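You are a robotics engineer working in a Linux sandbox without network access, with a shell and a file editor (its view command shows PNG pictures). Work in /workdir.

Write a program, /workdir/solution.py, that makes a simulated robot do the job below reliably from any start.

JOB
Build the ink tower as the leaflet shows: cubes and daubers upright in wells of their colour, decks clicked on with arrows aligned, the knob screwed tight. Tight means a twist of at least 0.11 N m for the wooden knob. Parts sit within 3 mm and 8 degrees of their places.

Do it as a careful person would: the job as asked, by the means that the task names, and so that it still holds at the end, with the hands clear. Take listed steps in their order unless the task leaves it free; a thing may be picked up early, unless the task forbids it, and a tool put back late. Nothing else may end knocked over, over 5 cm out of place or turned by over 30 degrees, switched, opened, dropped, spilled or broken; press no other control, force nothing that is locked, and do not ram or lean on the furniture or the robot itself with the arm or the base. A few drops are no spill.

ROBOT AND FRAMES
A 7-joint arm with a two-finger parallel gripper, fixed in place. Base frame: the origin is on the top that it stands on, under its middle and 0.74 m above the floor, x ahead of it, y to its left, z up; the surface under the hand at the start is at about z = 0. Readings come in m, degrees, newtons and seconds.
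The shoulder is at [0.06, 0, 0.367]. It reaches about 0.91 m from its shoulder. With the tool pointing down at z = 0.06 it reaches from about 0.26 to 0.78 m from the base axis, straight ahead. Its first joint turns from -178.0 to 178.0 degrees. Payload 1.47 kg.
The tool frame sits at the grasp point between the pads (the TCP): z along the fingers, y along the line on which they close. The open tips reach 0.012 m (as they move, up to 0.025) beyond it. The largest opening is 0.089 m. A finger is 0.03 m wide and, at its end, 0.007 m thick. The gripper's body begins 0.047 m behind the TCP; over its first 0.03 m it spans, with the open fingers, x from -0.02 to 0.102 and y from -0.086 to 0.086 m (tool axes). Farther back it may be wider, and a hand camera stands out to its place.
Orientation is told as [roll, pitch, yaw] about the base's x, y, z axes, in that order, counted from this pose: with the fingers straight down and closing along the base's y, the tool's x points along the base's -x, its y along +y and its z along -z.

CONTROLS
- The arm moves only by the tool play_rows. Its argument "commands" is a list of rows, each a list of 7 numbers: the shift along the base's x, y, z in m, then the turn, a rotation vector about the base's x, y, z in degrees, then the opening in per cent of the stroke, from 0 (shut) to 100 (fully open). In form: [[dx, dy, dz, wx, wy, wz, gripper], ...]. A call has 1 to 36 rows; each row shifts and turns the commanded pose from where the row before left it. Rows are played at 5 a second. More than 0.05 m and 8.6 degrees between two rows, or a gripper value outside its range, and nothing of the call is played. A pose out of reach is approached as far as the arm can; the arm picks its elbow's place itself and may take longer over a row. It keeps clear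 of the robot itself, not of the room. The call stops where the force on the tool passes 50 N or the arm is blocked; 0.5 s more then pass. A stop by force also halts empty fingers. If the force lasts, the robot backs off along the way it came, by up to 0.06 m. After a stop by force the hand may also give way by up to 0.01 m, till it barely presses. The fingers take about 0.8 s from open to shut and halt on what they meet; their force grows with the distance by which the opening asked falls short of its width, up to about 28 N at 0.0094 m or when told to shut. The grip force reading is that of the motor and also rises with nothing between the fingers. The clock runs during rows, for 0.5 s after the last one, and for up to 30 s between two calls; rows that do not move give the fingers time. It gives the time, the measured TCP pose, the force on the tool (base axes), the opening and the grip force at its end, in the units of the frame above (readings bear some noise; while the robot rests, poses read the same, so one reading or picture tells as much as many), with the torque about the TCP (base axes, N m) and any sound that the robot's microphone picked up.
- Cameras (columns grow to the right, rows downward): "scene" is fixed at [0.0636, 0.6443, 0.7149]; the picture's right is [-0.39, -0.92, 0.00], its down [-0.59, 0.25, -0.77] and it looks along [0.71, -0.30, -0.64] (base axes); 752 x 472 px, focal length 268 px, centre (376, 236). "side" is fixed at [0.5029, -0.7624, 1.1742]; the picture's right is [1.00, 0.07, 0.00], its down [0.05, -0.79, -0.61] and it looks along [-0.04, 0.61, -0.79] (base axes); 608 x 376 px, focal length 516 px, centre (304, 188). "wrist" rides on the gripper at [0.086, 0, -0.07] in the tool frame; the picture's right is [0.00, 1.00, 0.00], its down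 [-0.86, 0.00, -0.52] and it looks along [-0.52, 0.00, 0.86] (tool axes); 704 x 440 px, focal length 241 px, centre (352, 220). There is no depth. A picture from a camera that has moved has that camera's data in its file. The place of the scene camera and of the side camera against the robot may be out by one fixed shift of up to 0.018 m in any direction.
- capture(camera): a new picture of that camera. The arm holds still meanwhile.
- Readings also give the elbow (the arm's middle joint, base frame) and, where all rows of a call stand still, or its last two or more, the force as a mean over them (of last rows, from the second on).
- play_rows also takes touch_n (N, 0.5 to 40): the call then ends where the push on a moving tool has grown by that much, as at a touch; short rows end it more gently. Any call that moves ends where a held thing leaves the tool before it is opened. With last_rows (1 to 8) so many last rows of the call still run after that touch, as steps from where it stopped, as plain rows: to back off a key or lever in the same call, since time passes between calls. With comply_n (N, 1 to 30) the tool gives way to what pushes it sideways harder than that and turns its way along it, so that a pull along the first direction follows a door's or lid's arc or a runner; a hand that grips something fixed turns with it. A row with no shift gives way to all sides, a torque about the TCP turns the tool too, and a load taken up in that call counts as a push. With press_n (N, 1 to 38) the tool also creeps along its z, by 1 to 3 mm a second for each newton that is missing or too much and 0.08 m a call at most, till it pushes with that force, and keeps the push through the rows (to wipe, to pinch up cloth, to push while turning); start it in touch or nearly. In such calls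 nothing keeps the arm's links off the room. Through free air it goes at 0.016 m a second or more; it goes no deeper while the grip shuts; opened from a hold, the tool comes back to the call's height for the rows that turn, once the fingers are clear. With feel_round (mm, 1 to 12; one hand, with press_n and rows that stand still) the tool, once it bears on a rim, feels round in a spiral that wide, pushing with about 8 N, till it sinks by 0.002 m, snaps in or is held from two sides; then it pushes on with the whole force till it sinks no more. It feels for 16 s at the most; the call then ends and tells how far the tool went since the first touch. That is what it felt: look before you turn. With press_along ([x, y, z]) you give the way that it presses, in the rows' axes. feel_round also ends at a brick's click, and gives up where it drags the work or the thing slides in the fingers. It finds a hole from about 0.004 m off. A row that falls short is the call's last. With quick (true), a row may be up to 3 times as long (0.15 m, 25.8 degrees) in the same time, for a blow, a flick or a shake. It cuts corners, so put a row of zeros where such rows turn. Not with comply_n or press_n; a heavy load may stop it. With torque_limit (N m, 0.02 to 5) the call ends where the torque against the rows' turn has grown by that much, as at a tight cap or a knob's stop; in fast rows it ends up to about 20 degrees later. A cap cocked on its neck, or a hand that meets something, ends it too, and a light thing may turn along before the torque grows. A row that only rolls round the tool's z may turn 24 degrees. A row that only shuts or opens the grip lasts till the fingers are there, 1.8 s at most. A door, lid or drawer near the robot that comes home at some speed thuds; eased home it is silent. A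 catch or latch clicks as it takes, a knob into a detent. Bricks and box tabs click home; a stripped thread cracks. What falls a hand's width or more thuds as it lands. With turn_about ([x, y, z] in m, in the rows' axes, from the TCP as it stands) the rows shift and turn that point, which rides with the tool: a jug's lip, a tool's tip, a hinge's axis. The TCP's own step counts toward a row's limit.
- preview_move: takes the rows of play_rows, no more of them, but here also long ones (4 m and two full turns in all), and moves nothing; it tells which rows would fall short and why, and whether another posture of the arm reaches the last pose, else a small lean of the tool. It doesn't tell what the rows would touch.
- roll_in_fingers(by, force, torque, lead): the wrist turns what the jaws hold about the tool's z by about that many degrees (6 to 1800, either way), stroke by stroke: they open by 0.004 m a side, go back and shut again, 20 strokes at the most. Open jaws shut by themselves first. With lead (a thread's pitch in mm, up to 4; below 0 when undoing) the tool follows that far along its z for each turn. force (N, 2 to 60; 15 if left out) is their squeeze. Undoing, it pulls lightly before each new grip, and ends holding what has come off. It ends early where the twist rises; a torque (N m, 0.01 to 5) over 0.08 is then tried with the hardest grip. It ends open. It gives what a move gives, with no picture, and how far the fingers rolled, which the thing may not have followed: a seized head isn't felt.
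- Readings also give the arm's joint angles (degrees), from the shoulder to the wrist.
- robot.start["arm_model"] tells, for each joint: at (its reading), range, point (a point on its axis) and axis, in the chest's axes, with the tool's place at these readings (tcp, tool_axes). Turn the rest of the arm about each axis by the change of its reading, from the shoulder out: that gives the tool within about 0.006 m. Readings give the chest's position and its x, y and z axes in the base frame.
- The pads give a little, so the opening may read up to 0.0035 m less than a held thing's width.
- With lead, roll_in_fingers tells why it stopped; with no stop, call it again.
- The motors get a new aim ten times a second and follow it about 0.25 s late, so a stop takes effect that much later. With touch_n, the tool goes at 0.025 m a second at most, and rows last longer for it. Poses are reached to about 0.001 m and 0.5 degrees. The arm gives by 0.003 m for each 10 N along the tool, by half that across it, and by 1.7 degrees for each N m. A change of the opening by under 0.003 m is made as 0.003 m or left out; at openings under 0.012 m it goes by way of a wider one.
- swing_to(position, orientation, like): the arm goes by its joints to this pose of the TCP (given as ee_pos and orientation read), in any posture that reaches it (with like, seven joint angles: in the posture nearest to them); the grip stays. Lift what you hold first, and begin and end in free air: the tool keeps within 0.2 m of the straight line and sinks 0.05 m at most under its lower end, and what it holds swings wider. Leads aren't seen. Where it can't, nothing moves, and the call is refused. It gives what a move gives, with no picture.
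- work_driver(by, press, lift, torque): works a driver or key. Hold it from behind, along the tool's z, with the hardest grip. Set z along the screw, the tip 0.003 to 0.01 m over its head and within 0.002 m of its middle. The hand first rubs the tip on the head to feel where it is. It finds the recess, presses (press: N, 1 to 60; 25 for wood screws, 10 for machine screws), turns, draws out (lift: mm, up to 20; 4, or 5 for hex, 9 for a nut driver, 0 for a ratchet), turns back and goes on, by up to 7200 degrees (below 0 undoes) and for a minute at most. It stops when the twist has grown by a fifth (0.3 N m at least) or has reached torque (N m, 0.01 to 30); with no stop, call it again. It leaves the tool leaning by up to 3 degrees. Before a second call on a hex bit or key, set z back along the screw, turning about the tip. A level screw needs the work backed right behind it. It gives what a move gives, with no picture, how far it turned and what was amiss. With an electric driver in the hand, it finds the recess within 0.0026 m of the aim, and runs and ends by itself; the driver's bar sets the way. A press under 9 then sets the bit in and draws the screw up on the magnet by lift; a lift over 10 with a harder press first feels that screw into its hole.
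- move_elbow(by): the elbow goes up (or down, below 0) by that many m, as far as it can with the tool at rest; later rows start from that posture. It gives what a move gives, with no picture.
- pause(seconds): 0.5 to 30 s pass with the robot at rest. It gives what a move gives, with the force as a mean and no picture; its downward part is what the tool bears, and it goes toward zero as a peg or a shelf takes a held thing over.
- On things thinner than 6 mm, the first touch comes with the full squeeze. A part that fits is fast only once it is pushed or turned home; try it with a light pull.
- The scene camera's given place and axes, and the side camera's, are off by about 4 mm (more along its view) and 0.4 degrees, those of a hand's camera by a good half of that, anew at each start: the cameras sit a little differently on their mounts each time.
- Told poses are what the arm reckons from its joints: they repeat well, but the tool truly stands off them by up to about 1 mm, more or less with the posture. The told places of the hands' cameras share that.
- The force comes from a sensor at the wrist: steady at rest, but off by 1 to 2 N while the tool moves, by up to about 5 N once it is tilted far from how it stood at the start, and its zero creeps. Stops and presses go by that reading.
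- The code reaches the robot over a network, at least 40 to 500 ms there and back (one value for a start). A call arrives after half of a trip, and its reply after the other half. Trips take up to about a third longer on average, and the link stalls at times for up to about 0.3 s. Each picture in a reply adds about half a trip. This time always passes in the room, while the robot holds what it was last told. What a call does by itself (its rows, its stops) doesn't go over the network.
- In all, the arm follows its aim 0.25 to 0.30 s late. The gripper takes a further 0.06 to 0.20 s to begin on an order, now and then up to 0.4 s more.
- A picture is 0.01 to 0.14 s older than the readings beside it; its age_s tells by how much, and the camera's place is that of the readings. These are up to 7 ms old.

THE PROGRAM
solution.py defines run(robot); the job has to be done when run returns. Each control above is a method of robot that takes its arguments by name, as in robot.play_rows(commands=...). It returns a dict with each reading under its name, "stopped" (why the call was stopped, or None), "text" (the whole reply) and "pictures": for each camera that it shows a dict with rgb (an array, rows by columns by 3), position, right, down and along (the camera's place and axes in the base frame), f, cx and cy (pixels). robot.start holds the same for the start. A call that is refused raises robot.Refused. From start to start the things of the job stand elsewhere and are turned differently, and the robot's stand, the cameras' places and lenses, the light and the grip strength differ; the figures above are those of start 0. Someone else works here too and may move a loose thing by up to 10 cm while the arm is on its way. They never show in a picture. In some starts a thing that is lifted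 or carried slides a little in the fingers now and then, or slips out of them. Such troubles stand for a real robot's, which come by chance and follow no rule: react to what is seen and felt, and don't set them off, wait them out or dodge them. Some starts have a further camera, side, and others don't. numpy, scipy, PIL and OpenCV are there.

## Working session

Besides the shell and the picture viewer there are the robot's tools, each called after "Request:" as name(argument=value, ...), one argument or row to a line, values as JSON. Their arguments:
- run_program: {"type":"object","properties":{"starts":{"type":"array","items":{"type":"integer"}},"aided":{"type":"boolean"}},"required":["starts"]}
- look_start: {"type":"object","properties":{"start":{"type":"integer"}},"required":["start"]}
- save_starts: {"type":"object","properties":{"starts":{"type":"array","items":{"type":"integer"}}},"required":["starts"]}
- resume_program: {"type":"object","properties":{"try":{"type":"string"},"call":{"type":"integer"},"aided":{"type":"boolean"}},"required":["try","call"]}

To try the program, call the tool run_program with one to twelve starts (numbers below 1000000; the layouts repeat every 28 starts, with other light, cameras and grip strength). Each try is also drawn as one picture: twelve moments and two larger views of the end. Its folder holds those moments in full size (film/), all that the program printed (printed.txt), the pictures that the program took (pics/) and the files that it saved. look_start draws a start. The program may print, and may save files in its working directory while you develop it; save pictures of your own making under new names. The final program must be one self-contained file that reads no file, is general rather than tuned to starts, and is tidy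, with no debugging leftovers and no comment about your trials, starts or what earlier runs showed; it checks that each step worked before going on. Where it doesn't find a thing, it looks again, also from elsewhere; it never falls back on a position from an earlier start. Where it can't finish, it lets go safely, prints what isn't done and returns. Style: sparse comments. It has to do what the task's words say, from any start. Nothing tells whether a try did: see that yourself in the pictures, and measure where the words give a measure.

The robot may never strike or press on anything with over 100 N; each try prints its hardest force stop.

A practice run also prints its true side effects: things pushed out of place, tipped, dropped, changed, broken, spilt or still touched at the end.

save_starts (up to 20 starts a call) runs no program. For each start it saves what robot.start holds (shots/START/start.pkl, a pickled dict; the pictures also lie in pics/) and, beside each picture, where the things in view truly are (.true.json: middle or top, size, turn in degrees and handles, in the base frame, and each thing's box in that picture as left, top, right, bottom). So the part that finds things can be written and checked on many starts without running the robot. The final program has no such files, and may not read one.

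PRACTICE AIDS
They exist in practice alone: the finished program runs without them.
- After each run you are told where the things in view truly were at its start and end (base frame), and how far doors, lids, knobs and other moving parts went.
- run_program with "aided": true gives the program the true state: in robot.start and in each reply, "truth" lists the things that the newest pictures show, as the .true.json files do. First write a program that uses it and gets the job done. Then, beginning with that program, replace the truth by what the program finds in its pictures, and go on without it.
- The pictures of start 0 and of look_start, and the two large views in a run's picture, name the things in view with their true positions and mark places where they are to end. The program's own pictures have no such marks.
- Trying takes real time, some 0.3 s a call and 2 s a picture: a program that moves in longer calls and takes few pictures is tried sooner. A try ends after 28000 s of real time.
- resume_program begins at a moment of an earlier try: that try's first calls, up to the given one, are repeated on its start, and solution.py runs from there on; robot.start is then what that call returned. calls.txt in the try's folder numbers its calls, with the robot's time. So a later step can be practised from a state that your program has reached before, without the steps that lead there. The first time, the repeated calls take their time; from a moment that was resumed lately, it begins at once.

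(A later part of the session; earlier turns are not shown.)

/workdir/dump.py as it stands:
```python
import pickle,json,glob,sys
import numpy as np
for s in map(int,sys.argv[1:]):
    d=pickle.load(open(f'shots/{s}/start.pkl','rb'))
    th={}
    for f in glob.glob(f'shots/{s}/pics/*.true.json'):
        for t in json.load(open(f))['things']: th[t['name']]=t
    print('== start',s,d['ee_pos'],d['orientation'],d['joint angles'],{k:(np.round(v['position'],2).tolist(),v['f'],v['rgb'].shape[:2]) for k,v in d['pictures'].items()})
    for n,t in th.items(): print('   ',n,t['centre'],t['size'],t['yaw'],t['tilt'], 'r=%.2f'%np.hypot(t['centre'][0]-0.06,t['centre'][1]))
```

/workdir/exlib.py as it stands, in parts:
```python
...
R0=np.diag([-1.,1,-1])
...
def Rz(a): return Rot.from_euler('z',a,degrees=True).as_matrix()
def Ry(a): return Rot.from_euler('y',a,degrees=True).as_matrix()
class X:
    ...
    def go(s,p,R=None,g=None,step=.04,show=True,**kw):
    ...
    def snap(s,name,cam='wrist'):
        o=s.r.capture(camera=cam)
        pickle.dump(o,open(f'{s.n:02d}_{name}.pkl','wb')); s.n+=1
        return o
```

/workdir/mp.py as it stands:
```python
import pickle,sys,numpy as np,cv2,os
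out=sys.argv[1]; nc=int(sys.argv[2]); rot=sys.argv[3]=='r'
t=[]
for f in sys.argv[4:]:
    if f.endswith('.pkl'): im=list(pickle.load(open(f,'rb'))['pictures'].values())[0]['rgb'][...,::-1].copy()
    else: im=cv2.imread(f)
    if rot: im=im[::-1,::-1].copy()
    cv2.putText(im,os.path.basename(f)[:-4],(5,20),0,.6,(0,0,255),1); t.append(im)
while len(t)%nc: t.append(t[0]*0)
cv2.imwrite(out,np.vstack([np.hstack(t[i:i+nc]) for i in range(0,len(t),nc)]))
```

View /workdir/m.png

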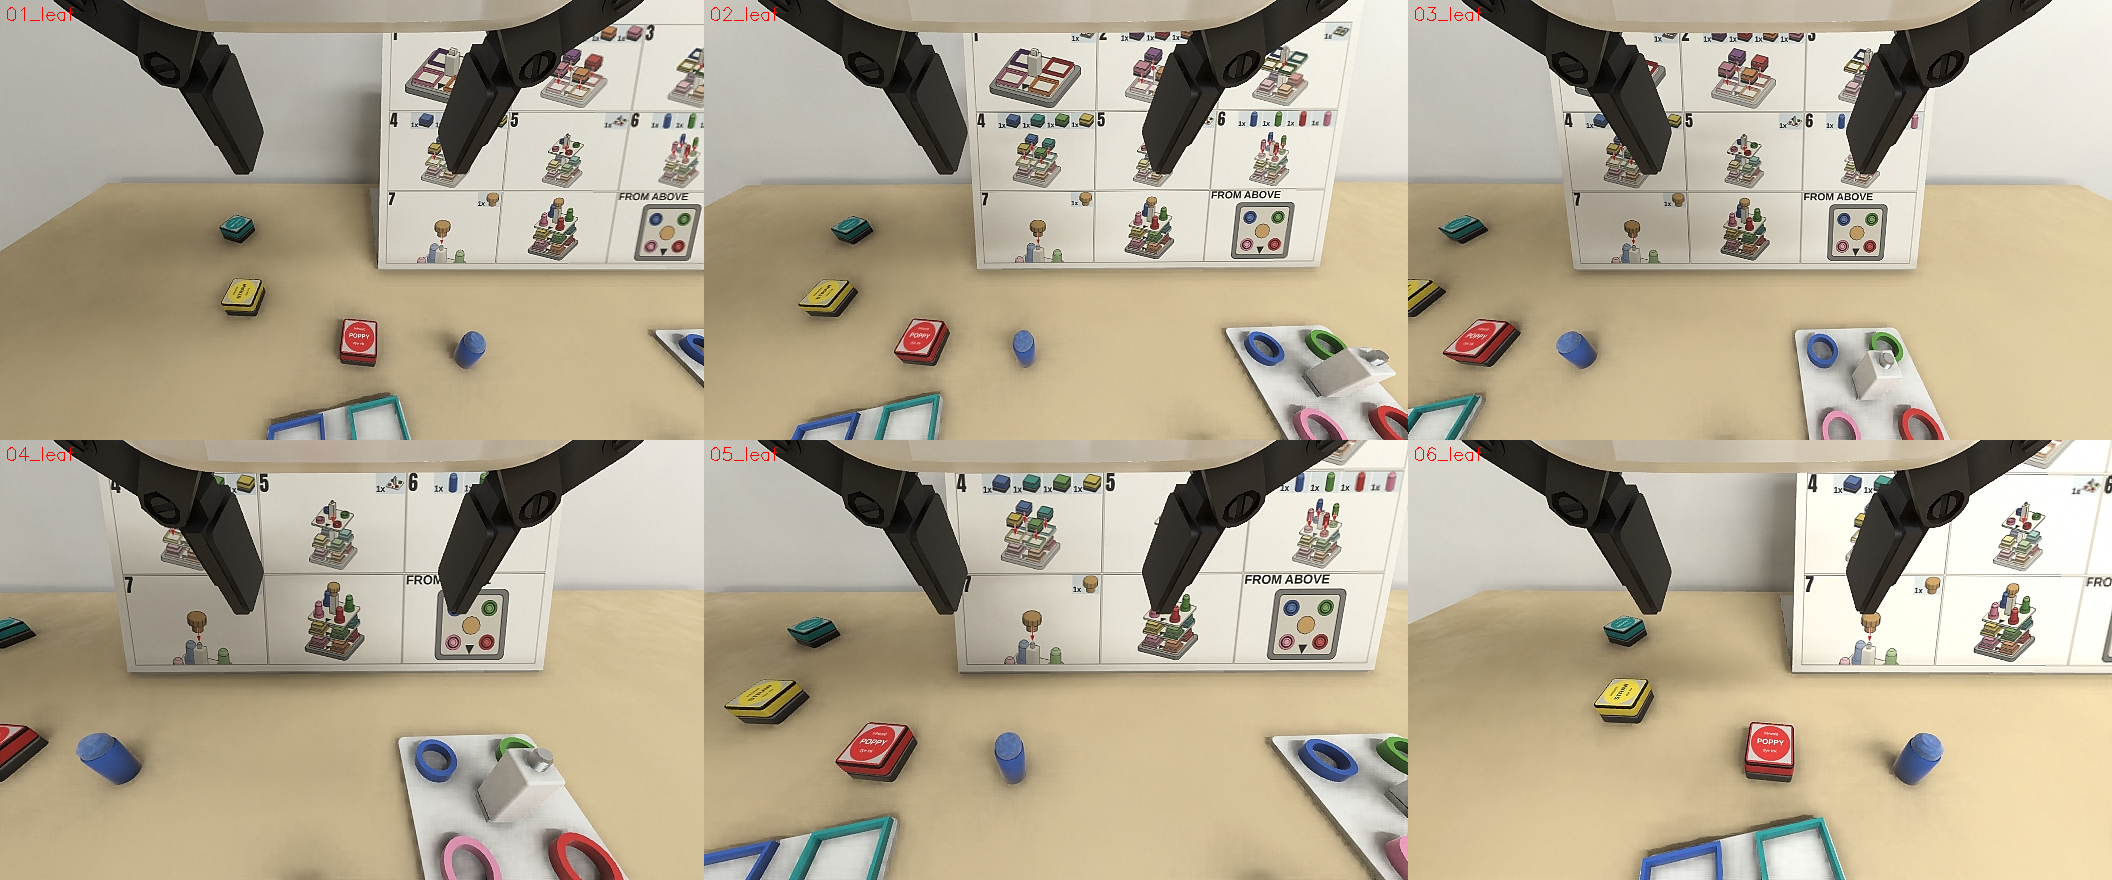

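View /workdir/m1.png

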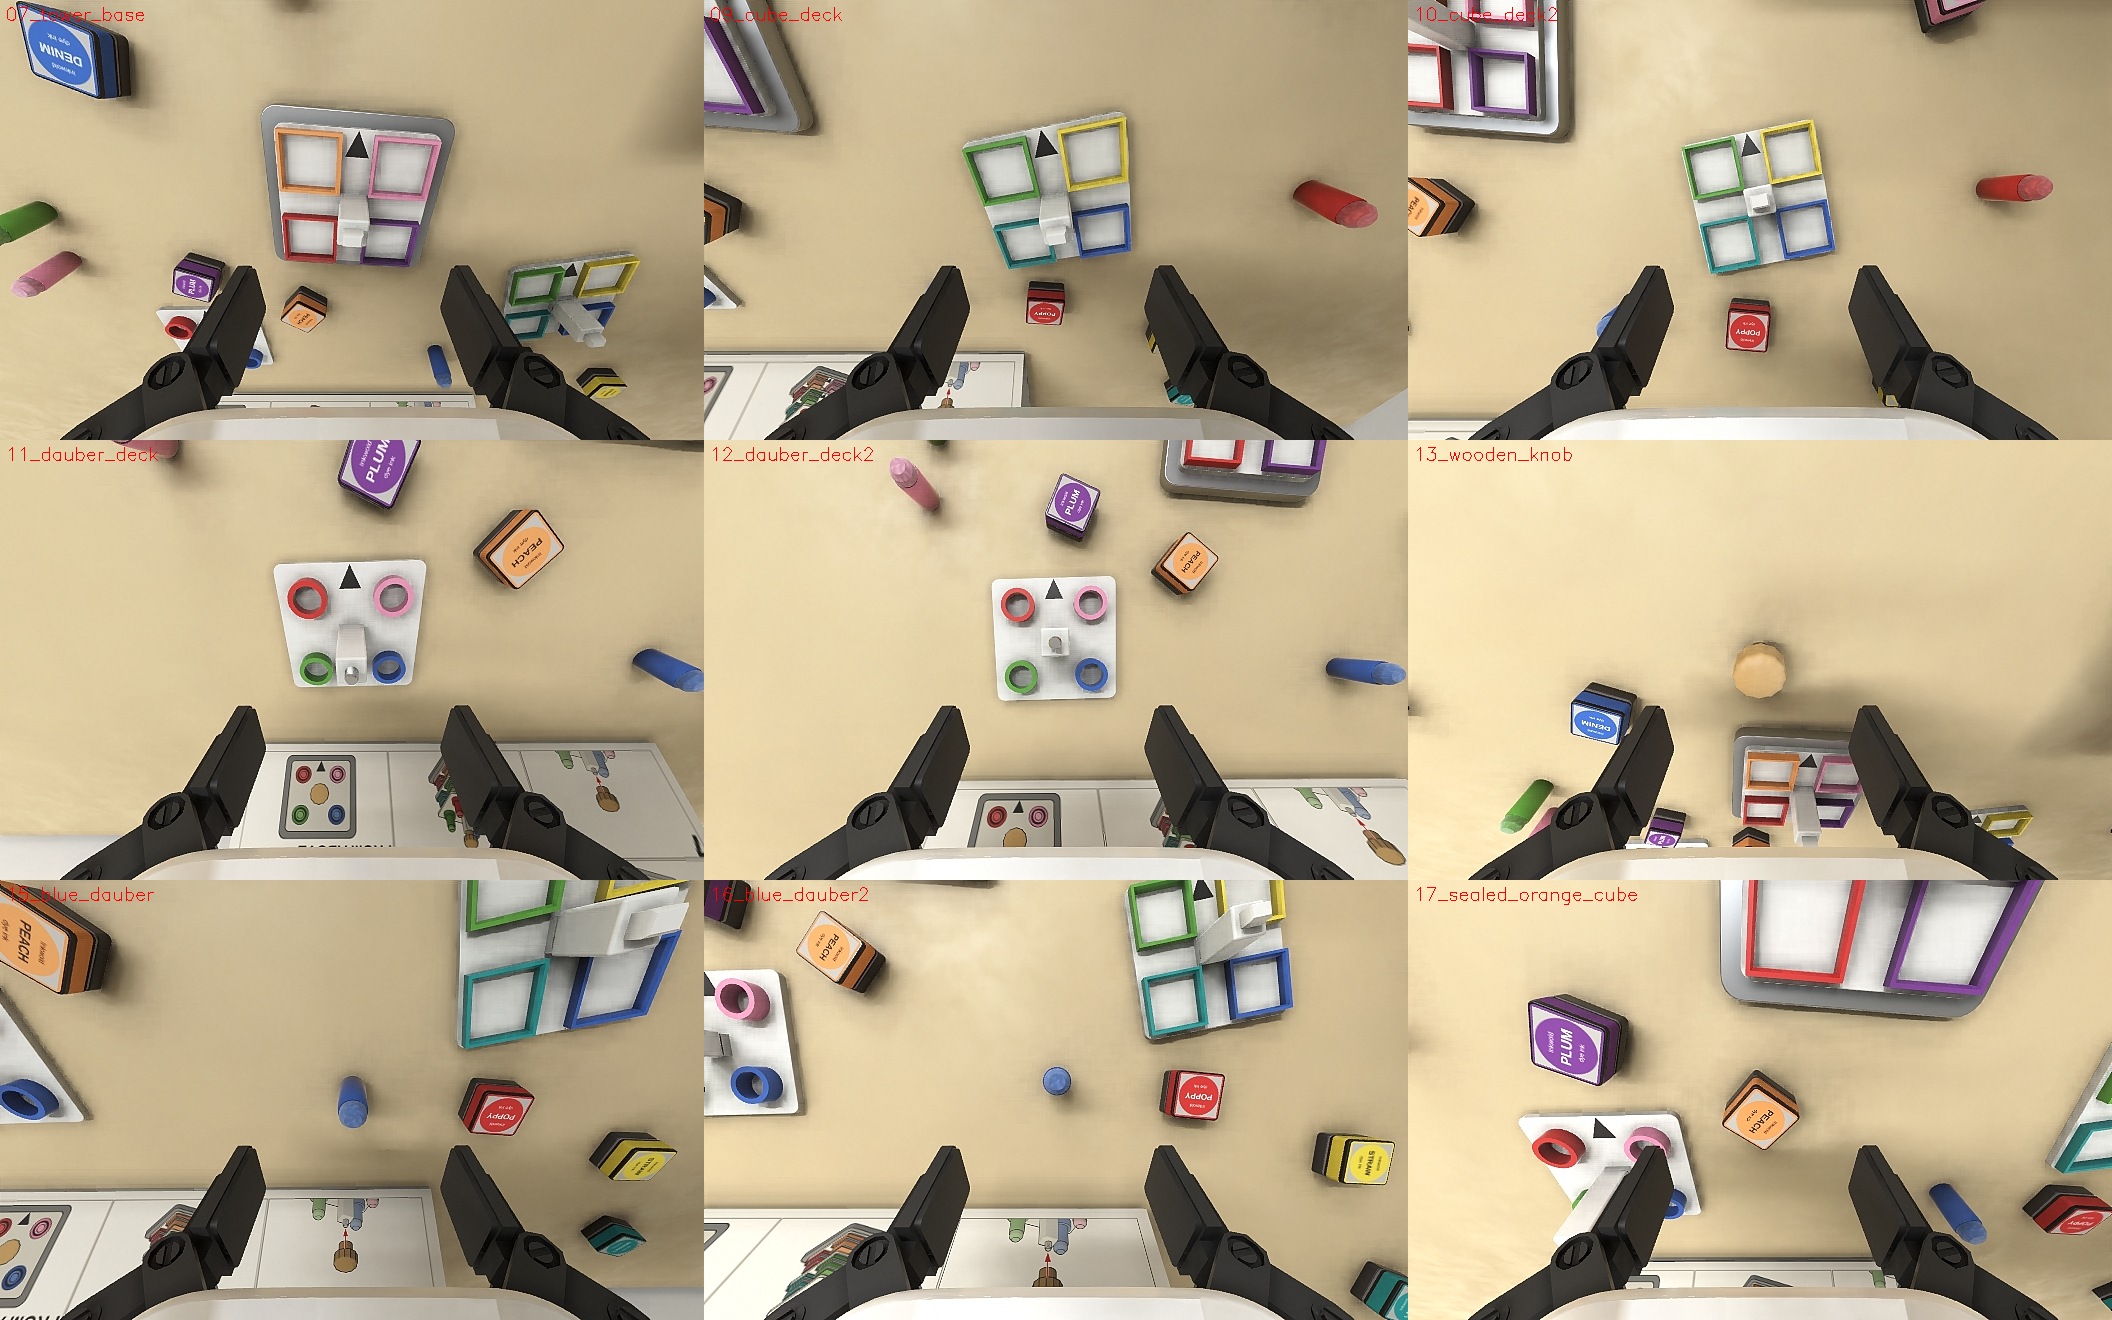

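```bash
cd /workdir; cat > crop.py <<'E'
import pickle,sys,numpy as np,cv2,os
def load(f):
    if f.endswith('.pkl'): return list(pickle.load(open(f,'rb'))['pictures'].values())[0]['rgb'][...,::-1].copy()
    return cv2.imread(f)
if __name__=='__main__':
    out=sys.argv[1]; nc=int(sys.argv[2]); S=int(sys.argv[3]); t=[]
    for a in sys.argv[4:]:
        f,x,y,h=a.split(':'); x,y,h=int(x),int(y),int(h)
        im=cv2.copyMakeBorder(load(f),h,h,h,h,0)[y:y+2*h,x:x+2*h]
        t.append(cv2.resize(im,(S,S),interpolation=cv2.INTER_CUBIC))
    while len(t)%nc: t.append(t[0]*0)
    cv2.imwrite(out,np.vstack([np.hstack(t[i:i+nc]) for i in range(0,len(t),nc)]))
E
cd runs/003_start2; python3 ../../crop.py ../../m.png 3 560 07_tower_base.pkl:355:185:105 10_cube_deck2.pkl:355:197:85 12_dauber_deck2.pkl:350:198:70 15_blue_dauber.pkl:600:70:100 04_leaf.pkl:200:80:80 04_leaf.pkl:560:120:70
```

```text
(no output)
```

View /workdir/m.png

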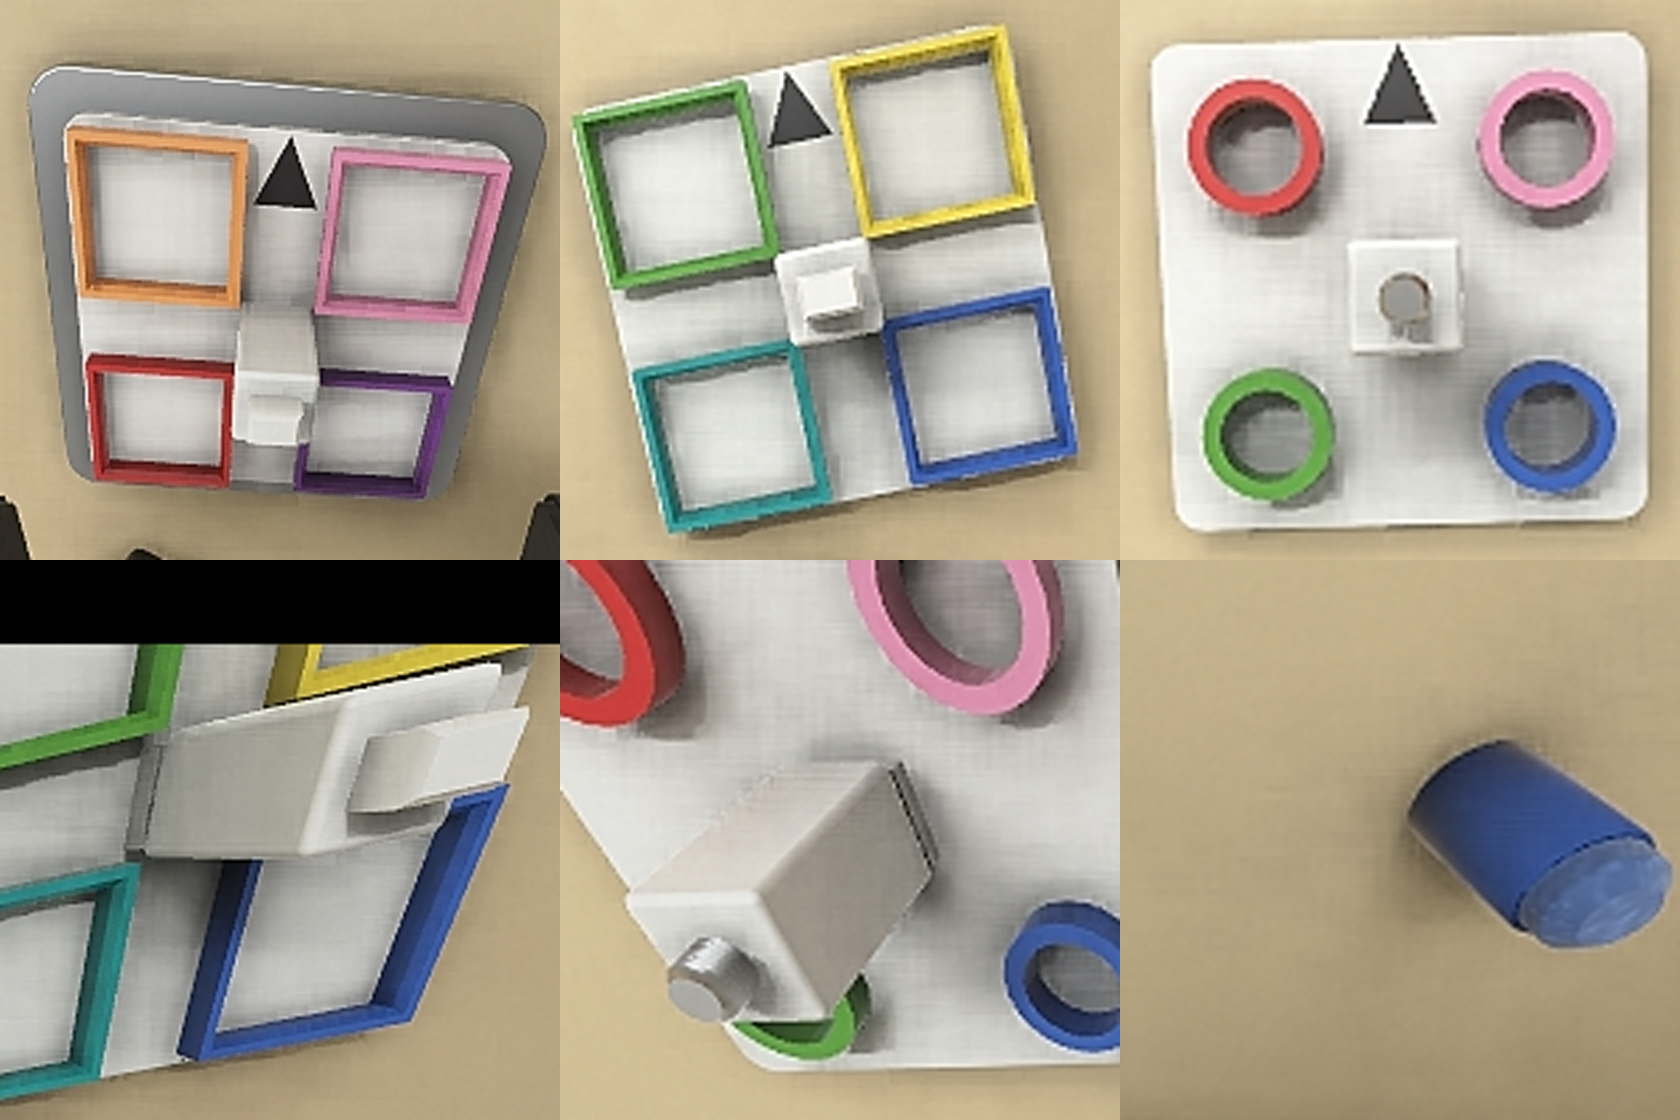

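```bash
cd /workdir; cat > kin0.py <<'E'
import pickle,numpy as np
from scipy.spatial.transform import Rotation as Rot
np.set_printoptions(precision=4,suppress=True,linewidth=150)
for s in range(0,32,3):
    d=pickle.load(open(f'shots/{s}/start.pkl','rb'))
    m=d['arm_model']; q=np.radians(m['at']); P=np.array(m['point']); A=np.array(m['axis']); t=np.array(m['tcp']); T=np.array(m['tool_axes'])
    for i in range(7):
        R=Rot.from_rotvec(-q[i]*A[i]/np.linalg.norm(A[i])).as_matrix()
        P[i+1:]=(P[i+1:]-P[i])@R.T+P[i]; A[i+1:]=A[i+1:]@R.T; t=R@(t-P[i])+P[i]; T=T@R.T
    if s==0: print(P,A,t,T,m['range'])
    w=d['pictures']['wrist']
    R=Rot.from_euler('xyz',d['orientation'],degrees=True).as_matrix()@np.diag([-1.,1,-1])
    print(s,d['chest position'],t,R.T@(w['position']-np.array(d['ee_pos'])),R.T@w['along'],list(d['pictures']))
E
python3 kin0.py; cd runs/003_start2;  python3 ../../mp.py ../../m.png 3 n 2[0-5]_*.pkl; ls film
```

```text
[[ 0.06    0.      0.    ]
 [ 0.06    0.      0.    ]
 [ 0.06    0.      0.293 ]
 [ 0.1125  0.      0.293 ]
 [ 0.035   0.      0.6355]
 [ 0.035   0.      0.6355]
 [-0.041   0.      0.7325]] [[ 0.      0.      1.    ]
 [ 0.      1.      0.    ]
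 [-0.0001  0.      1.    ]
 [ 0.0001  1.      0.    ]
 [-0.0002  0.      1.    ]
 [ 0.0001  1.     -0.    ]
 [-0.0002  0.0001  1.    ]] [-0.0411  0.      0.8823] [[-1.     -0.     -0.0002]
 [ 0.     -1.      0.0001]
 [-0.0002  0.0001  1.    ]] [[-175.0, 175.0], [-116.0, 118.0], [-175.0, 175.0], [-3.0, 181.0], [-175.0, 175.0], [-95.0, 178.0], [-175.0, 175.0]]
0 [-0.0, -0.0, 0.3669] [-0.0411  0.      0.8823] [ 0.0863 -0.0004 -0.0699] [-0.5166 -0.0008  0.8563] ['scene', 'wrist', 'side']
3 [0.0001, 0.0, 0.367] [-0.0411 -0.      0.8824] [ 0.087   0.0005 -0.07  ] [-0.5176 -0.0021  0.8556] ['scene', 'wrist', 'side']
6 [-0.0, -0.0001, 0.3669] [-0.0411  0.      0.8822] [ 0.0853 -0.0016 -0.0702] [-0.5178 -0.0001  0.8555] ['scene', 'wrist', 'side']
9 [0.0001, 0.0, 0.367] [-0.041   0.      0.8822] [ 0.084   0.0007 -0.0704] [-0.5176 -0.0012  0.8556] ['scene', 'wrist', 'side']
12 [-0.0, 0.0002, 0.3667] [-0.041  -0.      0.8823] [ 0.0862  0.0016 -0.0699] [-0.517  -0.0001  0.856 ] ['scene', 'wrist', 'side']
15 [0.0003, -0.0001, 0.3672] [-0.041   0.0001  0.8824] [ 0.0859  0.0008 -0.0704] [-0.5178 -0.0006  0.8555] ['scene', 'wrist', 'side']
18 [-0.0001, -0.0, 0.3671] [-0.0409 -0.      0.8824] [ 0.0846 -0.0005 -0.0701] [-0.5165 -0.0006  0.8563] ['scene', 'wrist', 'side']
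21 [-0.0001, -0.0001, 0.3671] [-0.041   0.      0.8823] [ 0.0846 -0.0012 -0.0701] [-0.5167  0.      0.8561] ['scene', 'wrist', 'side']
24 [-0.0001, 0.0, 0.367] [-0.041  -0.0001  0.8823] [ 0.0841  0.0003 -0.0702] [-0.5171  0.0014  0.8559] ['scene', 'wrist', 'side']
27 [0.0, 0.0, 0.3669] [-0.0409  0.0001  0.8823] [ 0.087  -0.0008 -0.0703] [-0.5169 -0.      0.856 ] ['scene', 'wrist', 'side']
30 [0.0001, 0.0002, 0.367] [-0.0411 -0.0001  0.8824] [ 0.087  0.    -0.07 ] [-0.5167 -0.0018  0.8561] ['scene', 'wrist', 'side']
00_0s.png
01_6s.png
02_12s.png
03_17s.png
04_22s.png
05_28s.png
06_35s.png
07_40s.png
08_47s.png
09_53s.png
10_59s.png
11_61s.png
```

View /workdir/m.png

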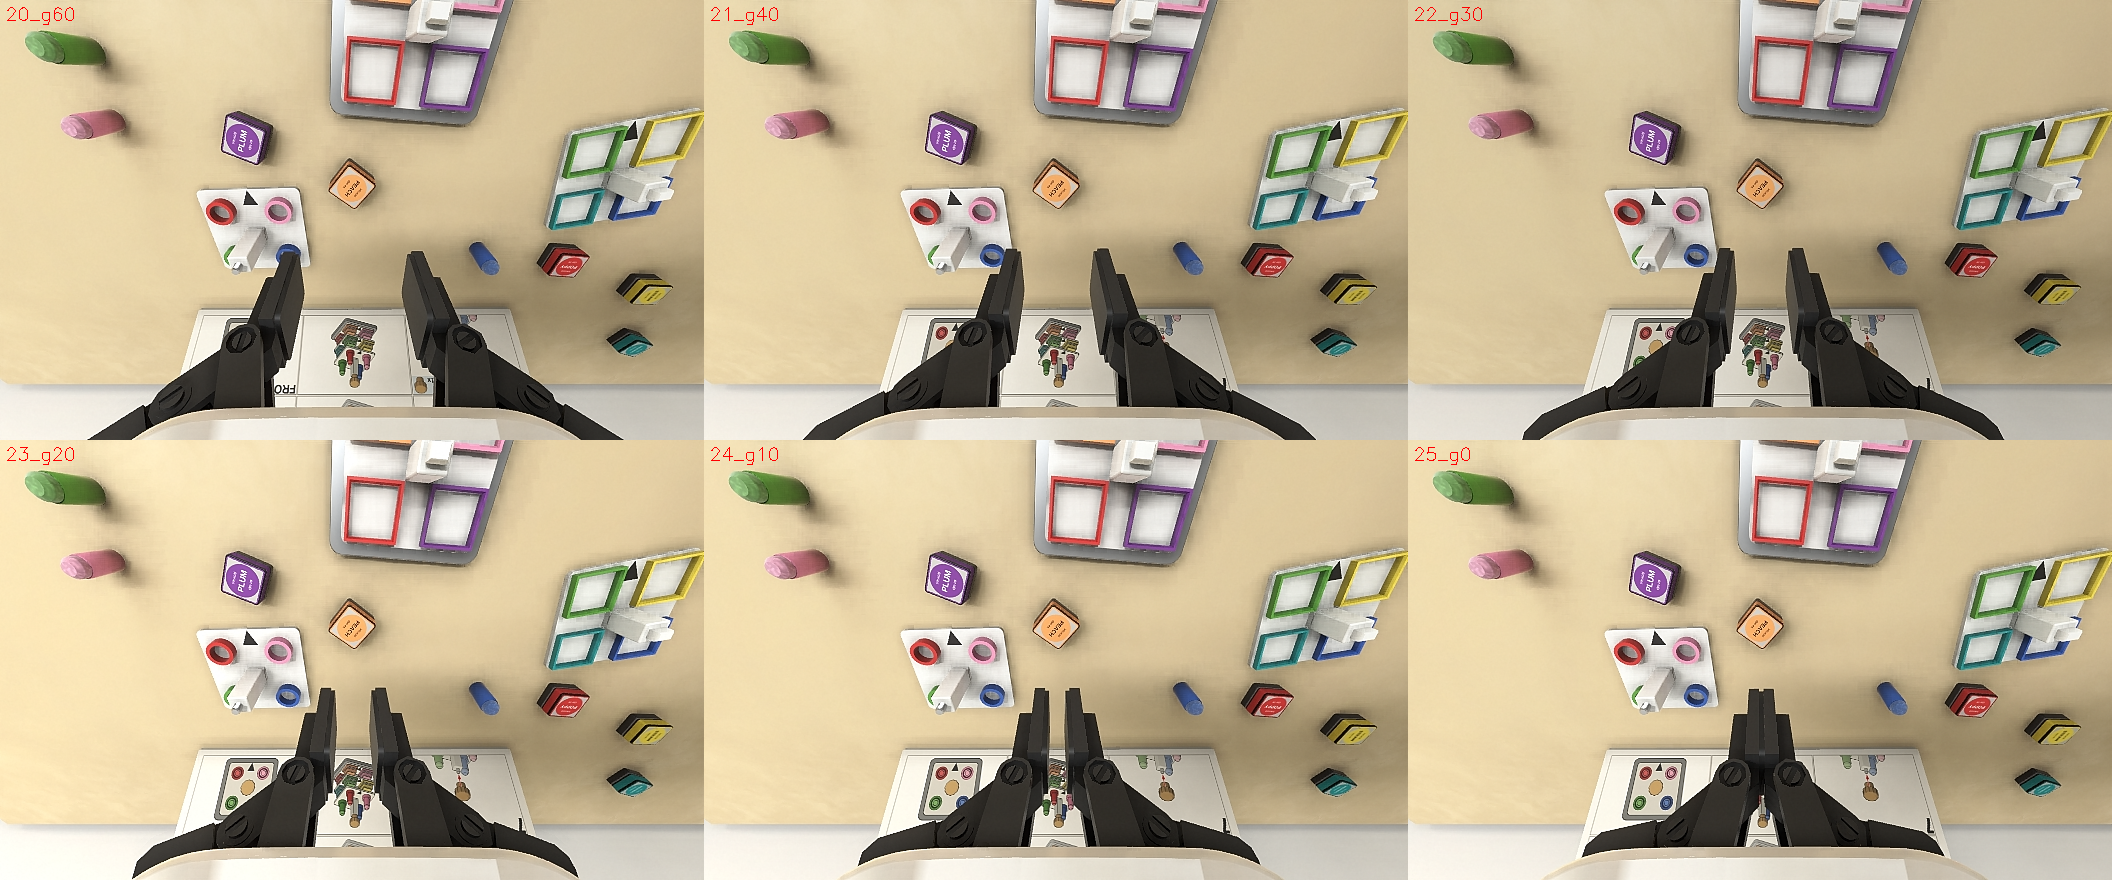

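View /workdir/runs/003_start2/film.png

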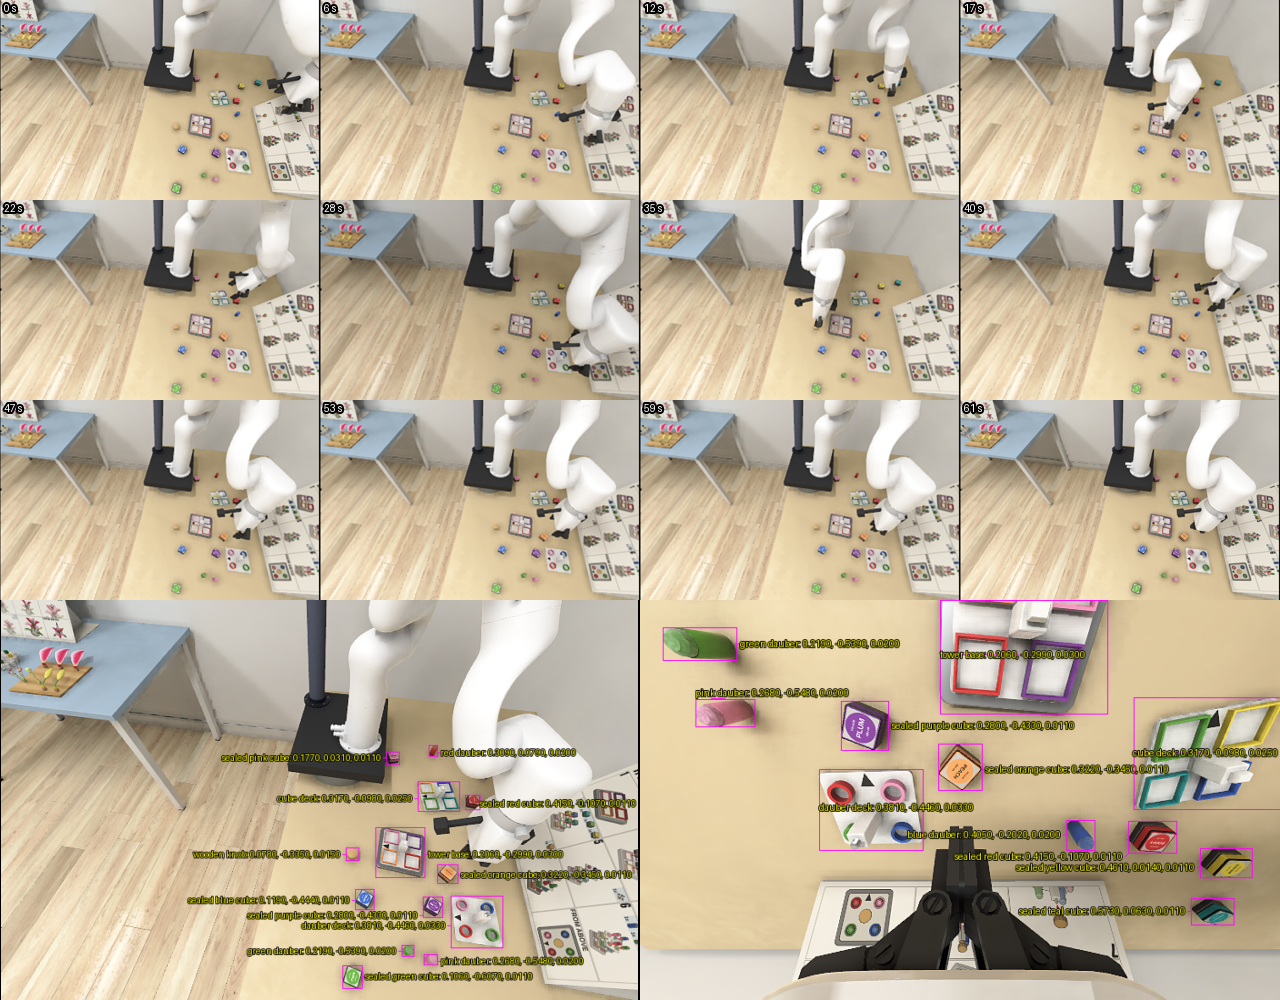

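```bash
cd /workdir
cp exlib.py solution.py; cat >> solution.py <<'E'
def run(robot):
    x=X(robot)
    T={t['name']:t for t in robot.start['truth']}
    def goy(p,yaw,pitch=0):
        y0=getattr(x,'yaw',0)
        n=int(abs(yaw-y0)//100)+1
        p0=x.p.copy()
        for i in range(1,n+1):
            x.go(p0+(np.array(p)-p0)*i/n,Rz(y0+(yaw-y0)*i/n)@Ry(pitch if i==n else 0)@R0,show=i==n)
        x.yaw=yaw
    x.go([0.3,-0.25,0.2],R0)
    for n in ('tower base','cube deck','dauber deck'):
        c=np.array(T[n]['centre']); h=T[n]['size'][2]
        goy([c[0],c[1],0.15],0)
        for yaw in (0,70,140,210):
            if n=='dauber deck' and yaw>150: yaw=-30
            goy([c[0],c[1],h+0.03],yaw); x.snap(n.replace(' ','_'))
        goy([c[0],c[1],0.15],60)
    c=np.array(T['wooden knob']['centre'])
    goy([c[0],c[1],0.15],0)
    for yaw in (-60,0):
        goy([c[0],c[1],0.05],yaw); x.snap('knob')
    goy([c[0]-0.0,c[1]-.01,0.06],-90,-40); x.snap('knob_side')
    goy([c[0]+0.03,c[1]-.02,0.05],-90,-55); x.snap('knob_side')
    goy([c[0]-0.0,c[1]-.16,0.07],-90,-50); x.snap('low_side')
    goy([c[0],c[1],0.2],0)
    goy([0.33,-0.2,0.25],140); x.snap('plate')
    goy([0.36,0,0.25],180); x.snap('plate'); x.snap('sc','scene'); x.snap('side','side')
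    goy([0.3,0.03,0.12],180); x.snap('plate')
    for yaw in (180,90,135):
        for tx,ty,tz in ((0.16,0.02,0.045),(0.177,0.031,0.028),(0.2,0,0.028),(0.22,0,0.028),(0.24,0,0.028)):
            for tilt in (0,10,20,30,40,50):
                R=Ry(tilt)@Rz(yaw)@R0
                w=Rot.from_matrix(R@x.R.T).as_rotvec(degrees=True)
                o=robot.preview_move(commands=[[0,0,0,*map(float,w),30],[float(tx-x.p[0]),float(ty-x.p[1]),float(tz-x.p[2]),0,0,0,30]])
                print(yaw,tx,tilt,o['text'].replace('\n',' | '))
    print(o)
E
```

```text
(no output)
```

Request:
run_program(
  starts=[2],
  aided=true,
)

```text
start 2: the program ran to its end; ended at 93 s after 145 calls; force stops 1, the hardest at 50 N; side effects: none; picture: runs/004_start2/film.png
truly, at the start (base frame, m): tower base middle [0.206, -0.299, 0.03], turned -94.0 degrees; sealed pink cube middle [0.177, 0.031, 0.011], turned -162.0 degrees; sealed orange cube middle [0.322, -0.345, 0.011], turned -38.0 degrees; sealed red cube middle [0.415, -0.107, 0.011], turned -95.0 degrees; sealed purple cube middle [0.28, -0.433, 0.011], turned 157.0 degrees; sealed yellow cube middle [0.461, 0.014, 0.011], turned -2.0 degrees; sealed green cube middle [0.106, -0.607, 0.011], turned -102.0 degrees; sealed teal cube middle [0.573, 0.063, 0.011], turned 160.0 degrees; sealed blue cube middle [0.119, -0.444, 0.011], turned -112.0 degrees; pink dauber middle [0.268, -0.548, 0.02], turned -150.0 degrees; red dauber middle [0.309, 0.079, 0.02], turned -16.0 degrees; green dauber middle [0.219, -0.539, 0.02], turned 155.0 degrees; blue dauber middle [0.405, -0.202, 0.02], turned -129.0 degrees; cube deck middle [0.317, -0.098, 0.025], turned -79.0 degrees; dauber deck middle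 [0.381, -0.446, 0.033], turned -88.0 degrees; wooden knob middle [0.078, -0.335, 0.015], turned 178.0 degrees
truly, at the end (base frame, m): tower base middle [0.206, -0.299, 0.03], turned -94.0 degrees; sealed pink cube middle [0.177, 0.031, 0.011], turned -162.0 degrees; sealed orange cube middle [0.322, -0.345, 0.011], turned -38.0 degrees; sealed red cube middle [0.415, -0.107, 0.011], turned -95.0 degrees; sealed purple cube middle [0.28, -0.433, 0.011], turned 157.0 degrees; sealed yellow cube middle [0.461, 0.014, 0.011], turned -2.0 degrees; sealed green cube middle [0.106, -0.607, 0.011], turned -102.0 degrees; sealed teal cube middle [0.573, 0.063, 0.011], turned 160.0 degrees; sealed blue cube middle [0.119, -0.444, 0.011], turned -112.0 degrees; pink dauber middle [0.268, -0.548, 0.02], turned -150.0 degrees; red dauber middle [0.309, 0.079, 0.02], turned -16.0 degrees; green dauber middle [0.219, -0.539, 0.02], turned 155.0 degrees; blue dauber middle [0.405, -0.202, 0.02], turned -129.0 degrees; cube deck middle [0.317, -0.098, 0.025], turned -79.0 degrees; dauber deck middle [0.381, -0.446, 0.033], turned -88.0 degrees; wooden knob middle [0.076, -0.343, 0.015], turned 177.0 degrees
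ery row is in reach
135 0.24 40 every row is in reach
135 0.24 50 every row is in reach
{'stopped': None, 'text': 'every row is in reach', 'every row is in reach': '', 'truth': [{'name': 'tower base', 'centre': [0.206, -0.299, 0.03], 'size': [0.12, 0.12, 0.059], 'yaw': -94.0, 'tilt': 0, 'foot_top_z': [0.0, 0.059]}, {'name': 'sealed pink cube', 'centre': [0.177, 0.031, 0.011], 'size': [0.032, 0.032, 0.021], 'yaw': -162.0, 'tilt': 0, 'foot_top_z': [0.0, 0.021]}, {'name': 'sealed orange cube', 'centre': [0.322, -0.345, 0.011], 'size': [0.032, 0.032, 0.021], 'yaw': -38.0, 'tilt': 0, 'foot_top_z': [0.0, 0.021]}, {'name': 'sealed red cube', 'centre': [0.415, -0.107, 0.011], 'size': [0.032, 0.032, 0.021], 'yaw': -95.0, 'tilt': 0, 'foot_top_z': [0.0, 0.021]}, {'name': 'sealed purple cube', 'centre': [0.28, -0.433, 0.011], 'size': [0.032, 0.032, 0.021], 'yaw': 157.0, 'tilt': 0, 'foot_top_z': [0.0, 0.021]}, {'name': 'sealed yellow cube', 'centre': [0.461, 0.014, 0.011], 'size': [0.032, 0.032, 0.021], 'yaw': -2.0, 'tilt': 0, 'foot_top_z': [0.0, 0.021]}, {'name': 'sealed green cube', 'centre': [0.106, -0.607, 0.011], 'size': [0.032, 0.032, 0.021], 'yaw': -102.0, 'tilt': 0, 'foot_top_z': [0.0, 0.021]}, {'name': 'sealed teal cube', 'centre': [0.573, 0.063, 0.011], 'size': [0.032, 0.032, 0.021], 'yaw': 160.0, 'tilt': 0, 'foot_top_z': [0.0, 0.021]}, {'name': 'sealed blue cube', 'centre': [0.119, -0.444, 0.011], 'size': [0.032, 0.032, 0.021], 'yaw': -112.0, 'tilt': 0, 'foot_top_z': [0.0, 0.021]}, {'name': 'pink dauber', 'centre': [0.268, -0.548, 0.02], 'size': [0.018, 0.018, 0.04], 'yaw': -150.0, 'tilt': 0, 'foot_top_z': [0.0, 0.04]}, {'name': 'red dauber', 'centre': [0.309, 0.079, 0.02], 'size': [0.018, 0.018, 0.04], 'yaw': -16.0, 'tilt': 0, 'foot_top_z': [0.0, 0.04]}, {'name': 'green dauber',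 'centre': [0.219, -0.539, 0.02], 'size': [0.018, 0.018, 0.04], 'yaw': 155.0, 'tilt': 0, 'foot_top_z': [0.0, 0.04]}, {'name': 'blue dauber', 'centre': [0.405, -0.202, 0.02], 'size': [0.018, 0.018, 0.04], 'yaw': -129.0, 'tilt': 0, 'foot_top_z': [0.0, 0.04]}, {'name': 'cube deck', 'centre': [0.317, -0.098, 0.025], 'size': [0.1, 0.1, 0.049], 'yaw': -79.0, 'tilt': 0, 'foot_top_z': [0.0, 0.049]}, {'name': 'dauber deck', 'centre': [0.381, -0.446, 0.033], 'size': [0.1, 0.1, 0.066], 'yaw': -88.0, 'tilt': 0, 'foot_top_z': [0.0, 0.066]}, {'name': 'wooden knob', 'centre': [0.076, -0.343, 0.015], 'size': [0.03, 0.03, 0.029], 'yaw': 177.0, 'tilt': 0, 'foot_top_z': [0.0, 0.029]}], 'pictures': {}}
```

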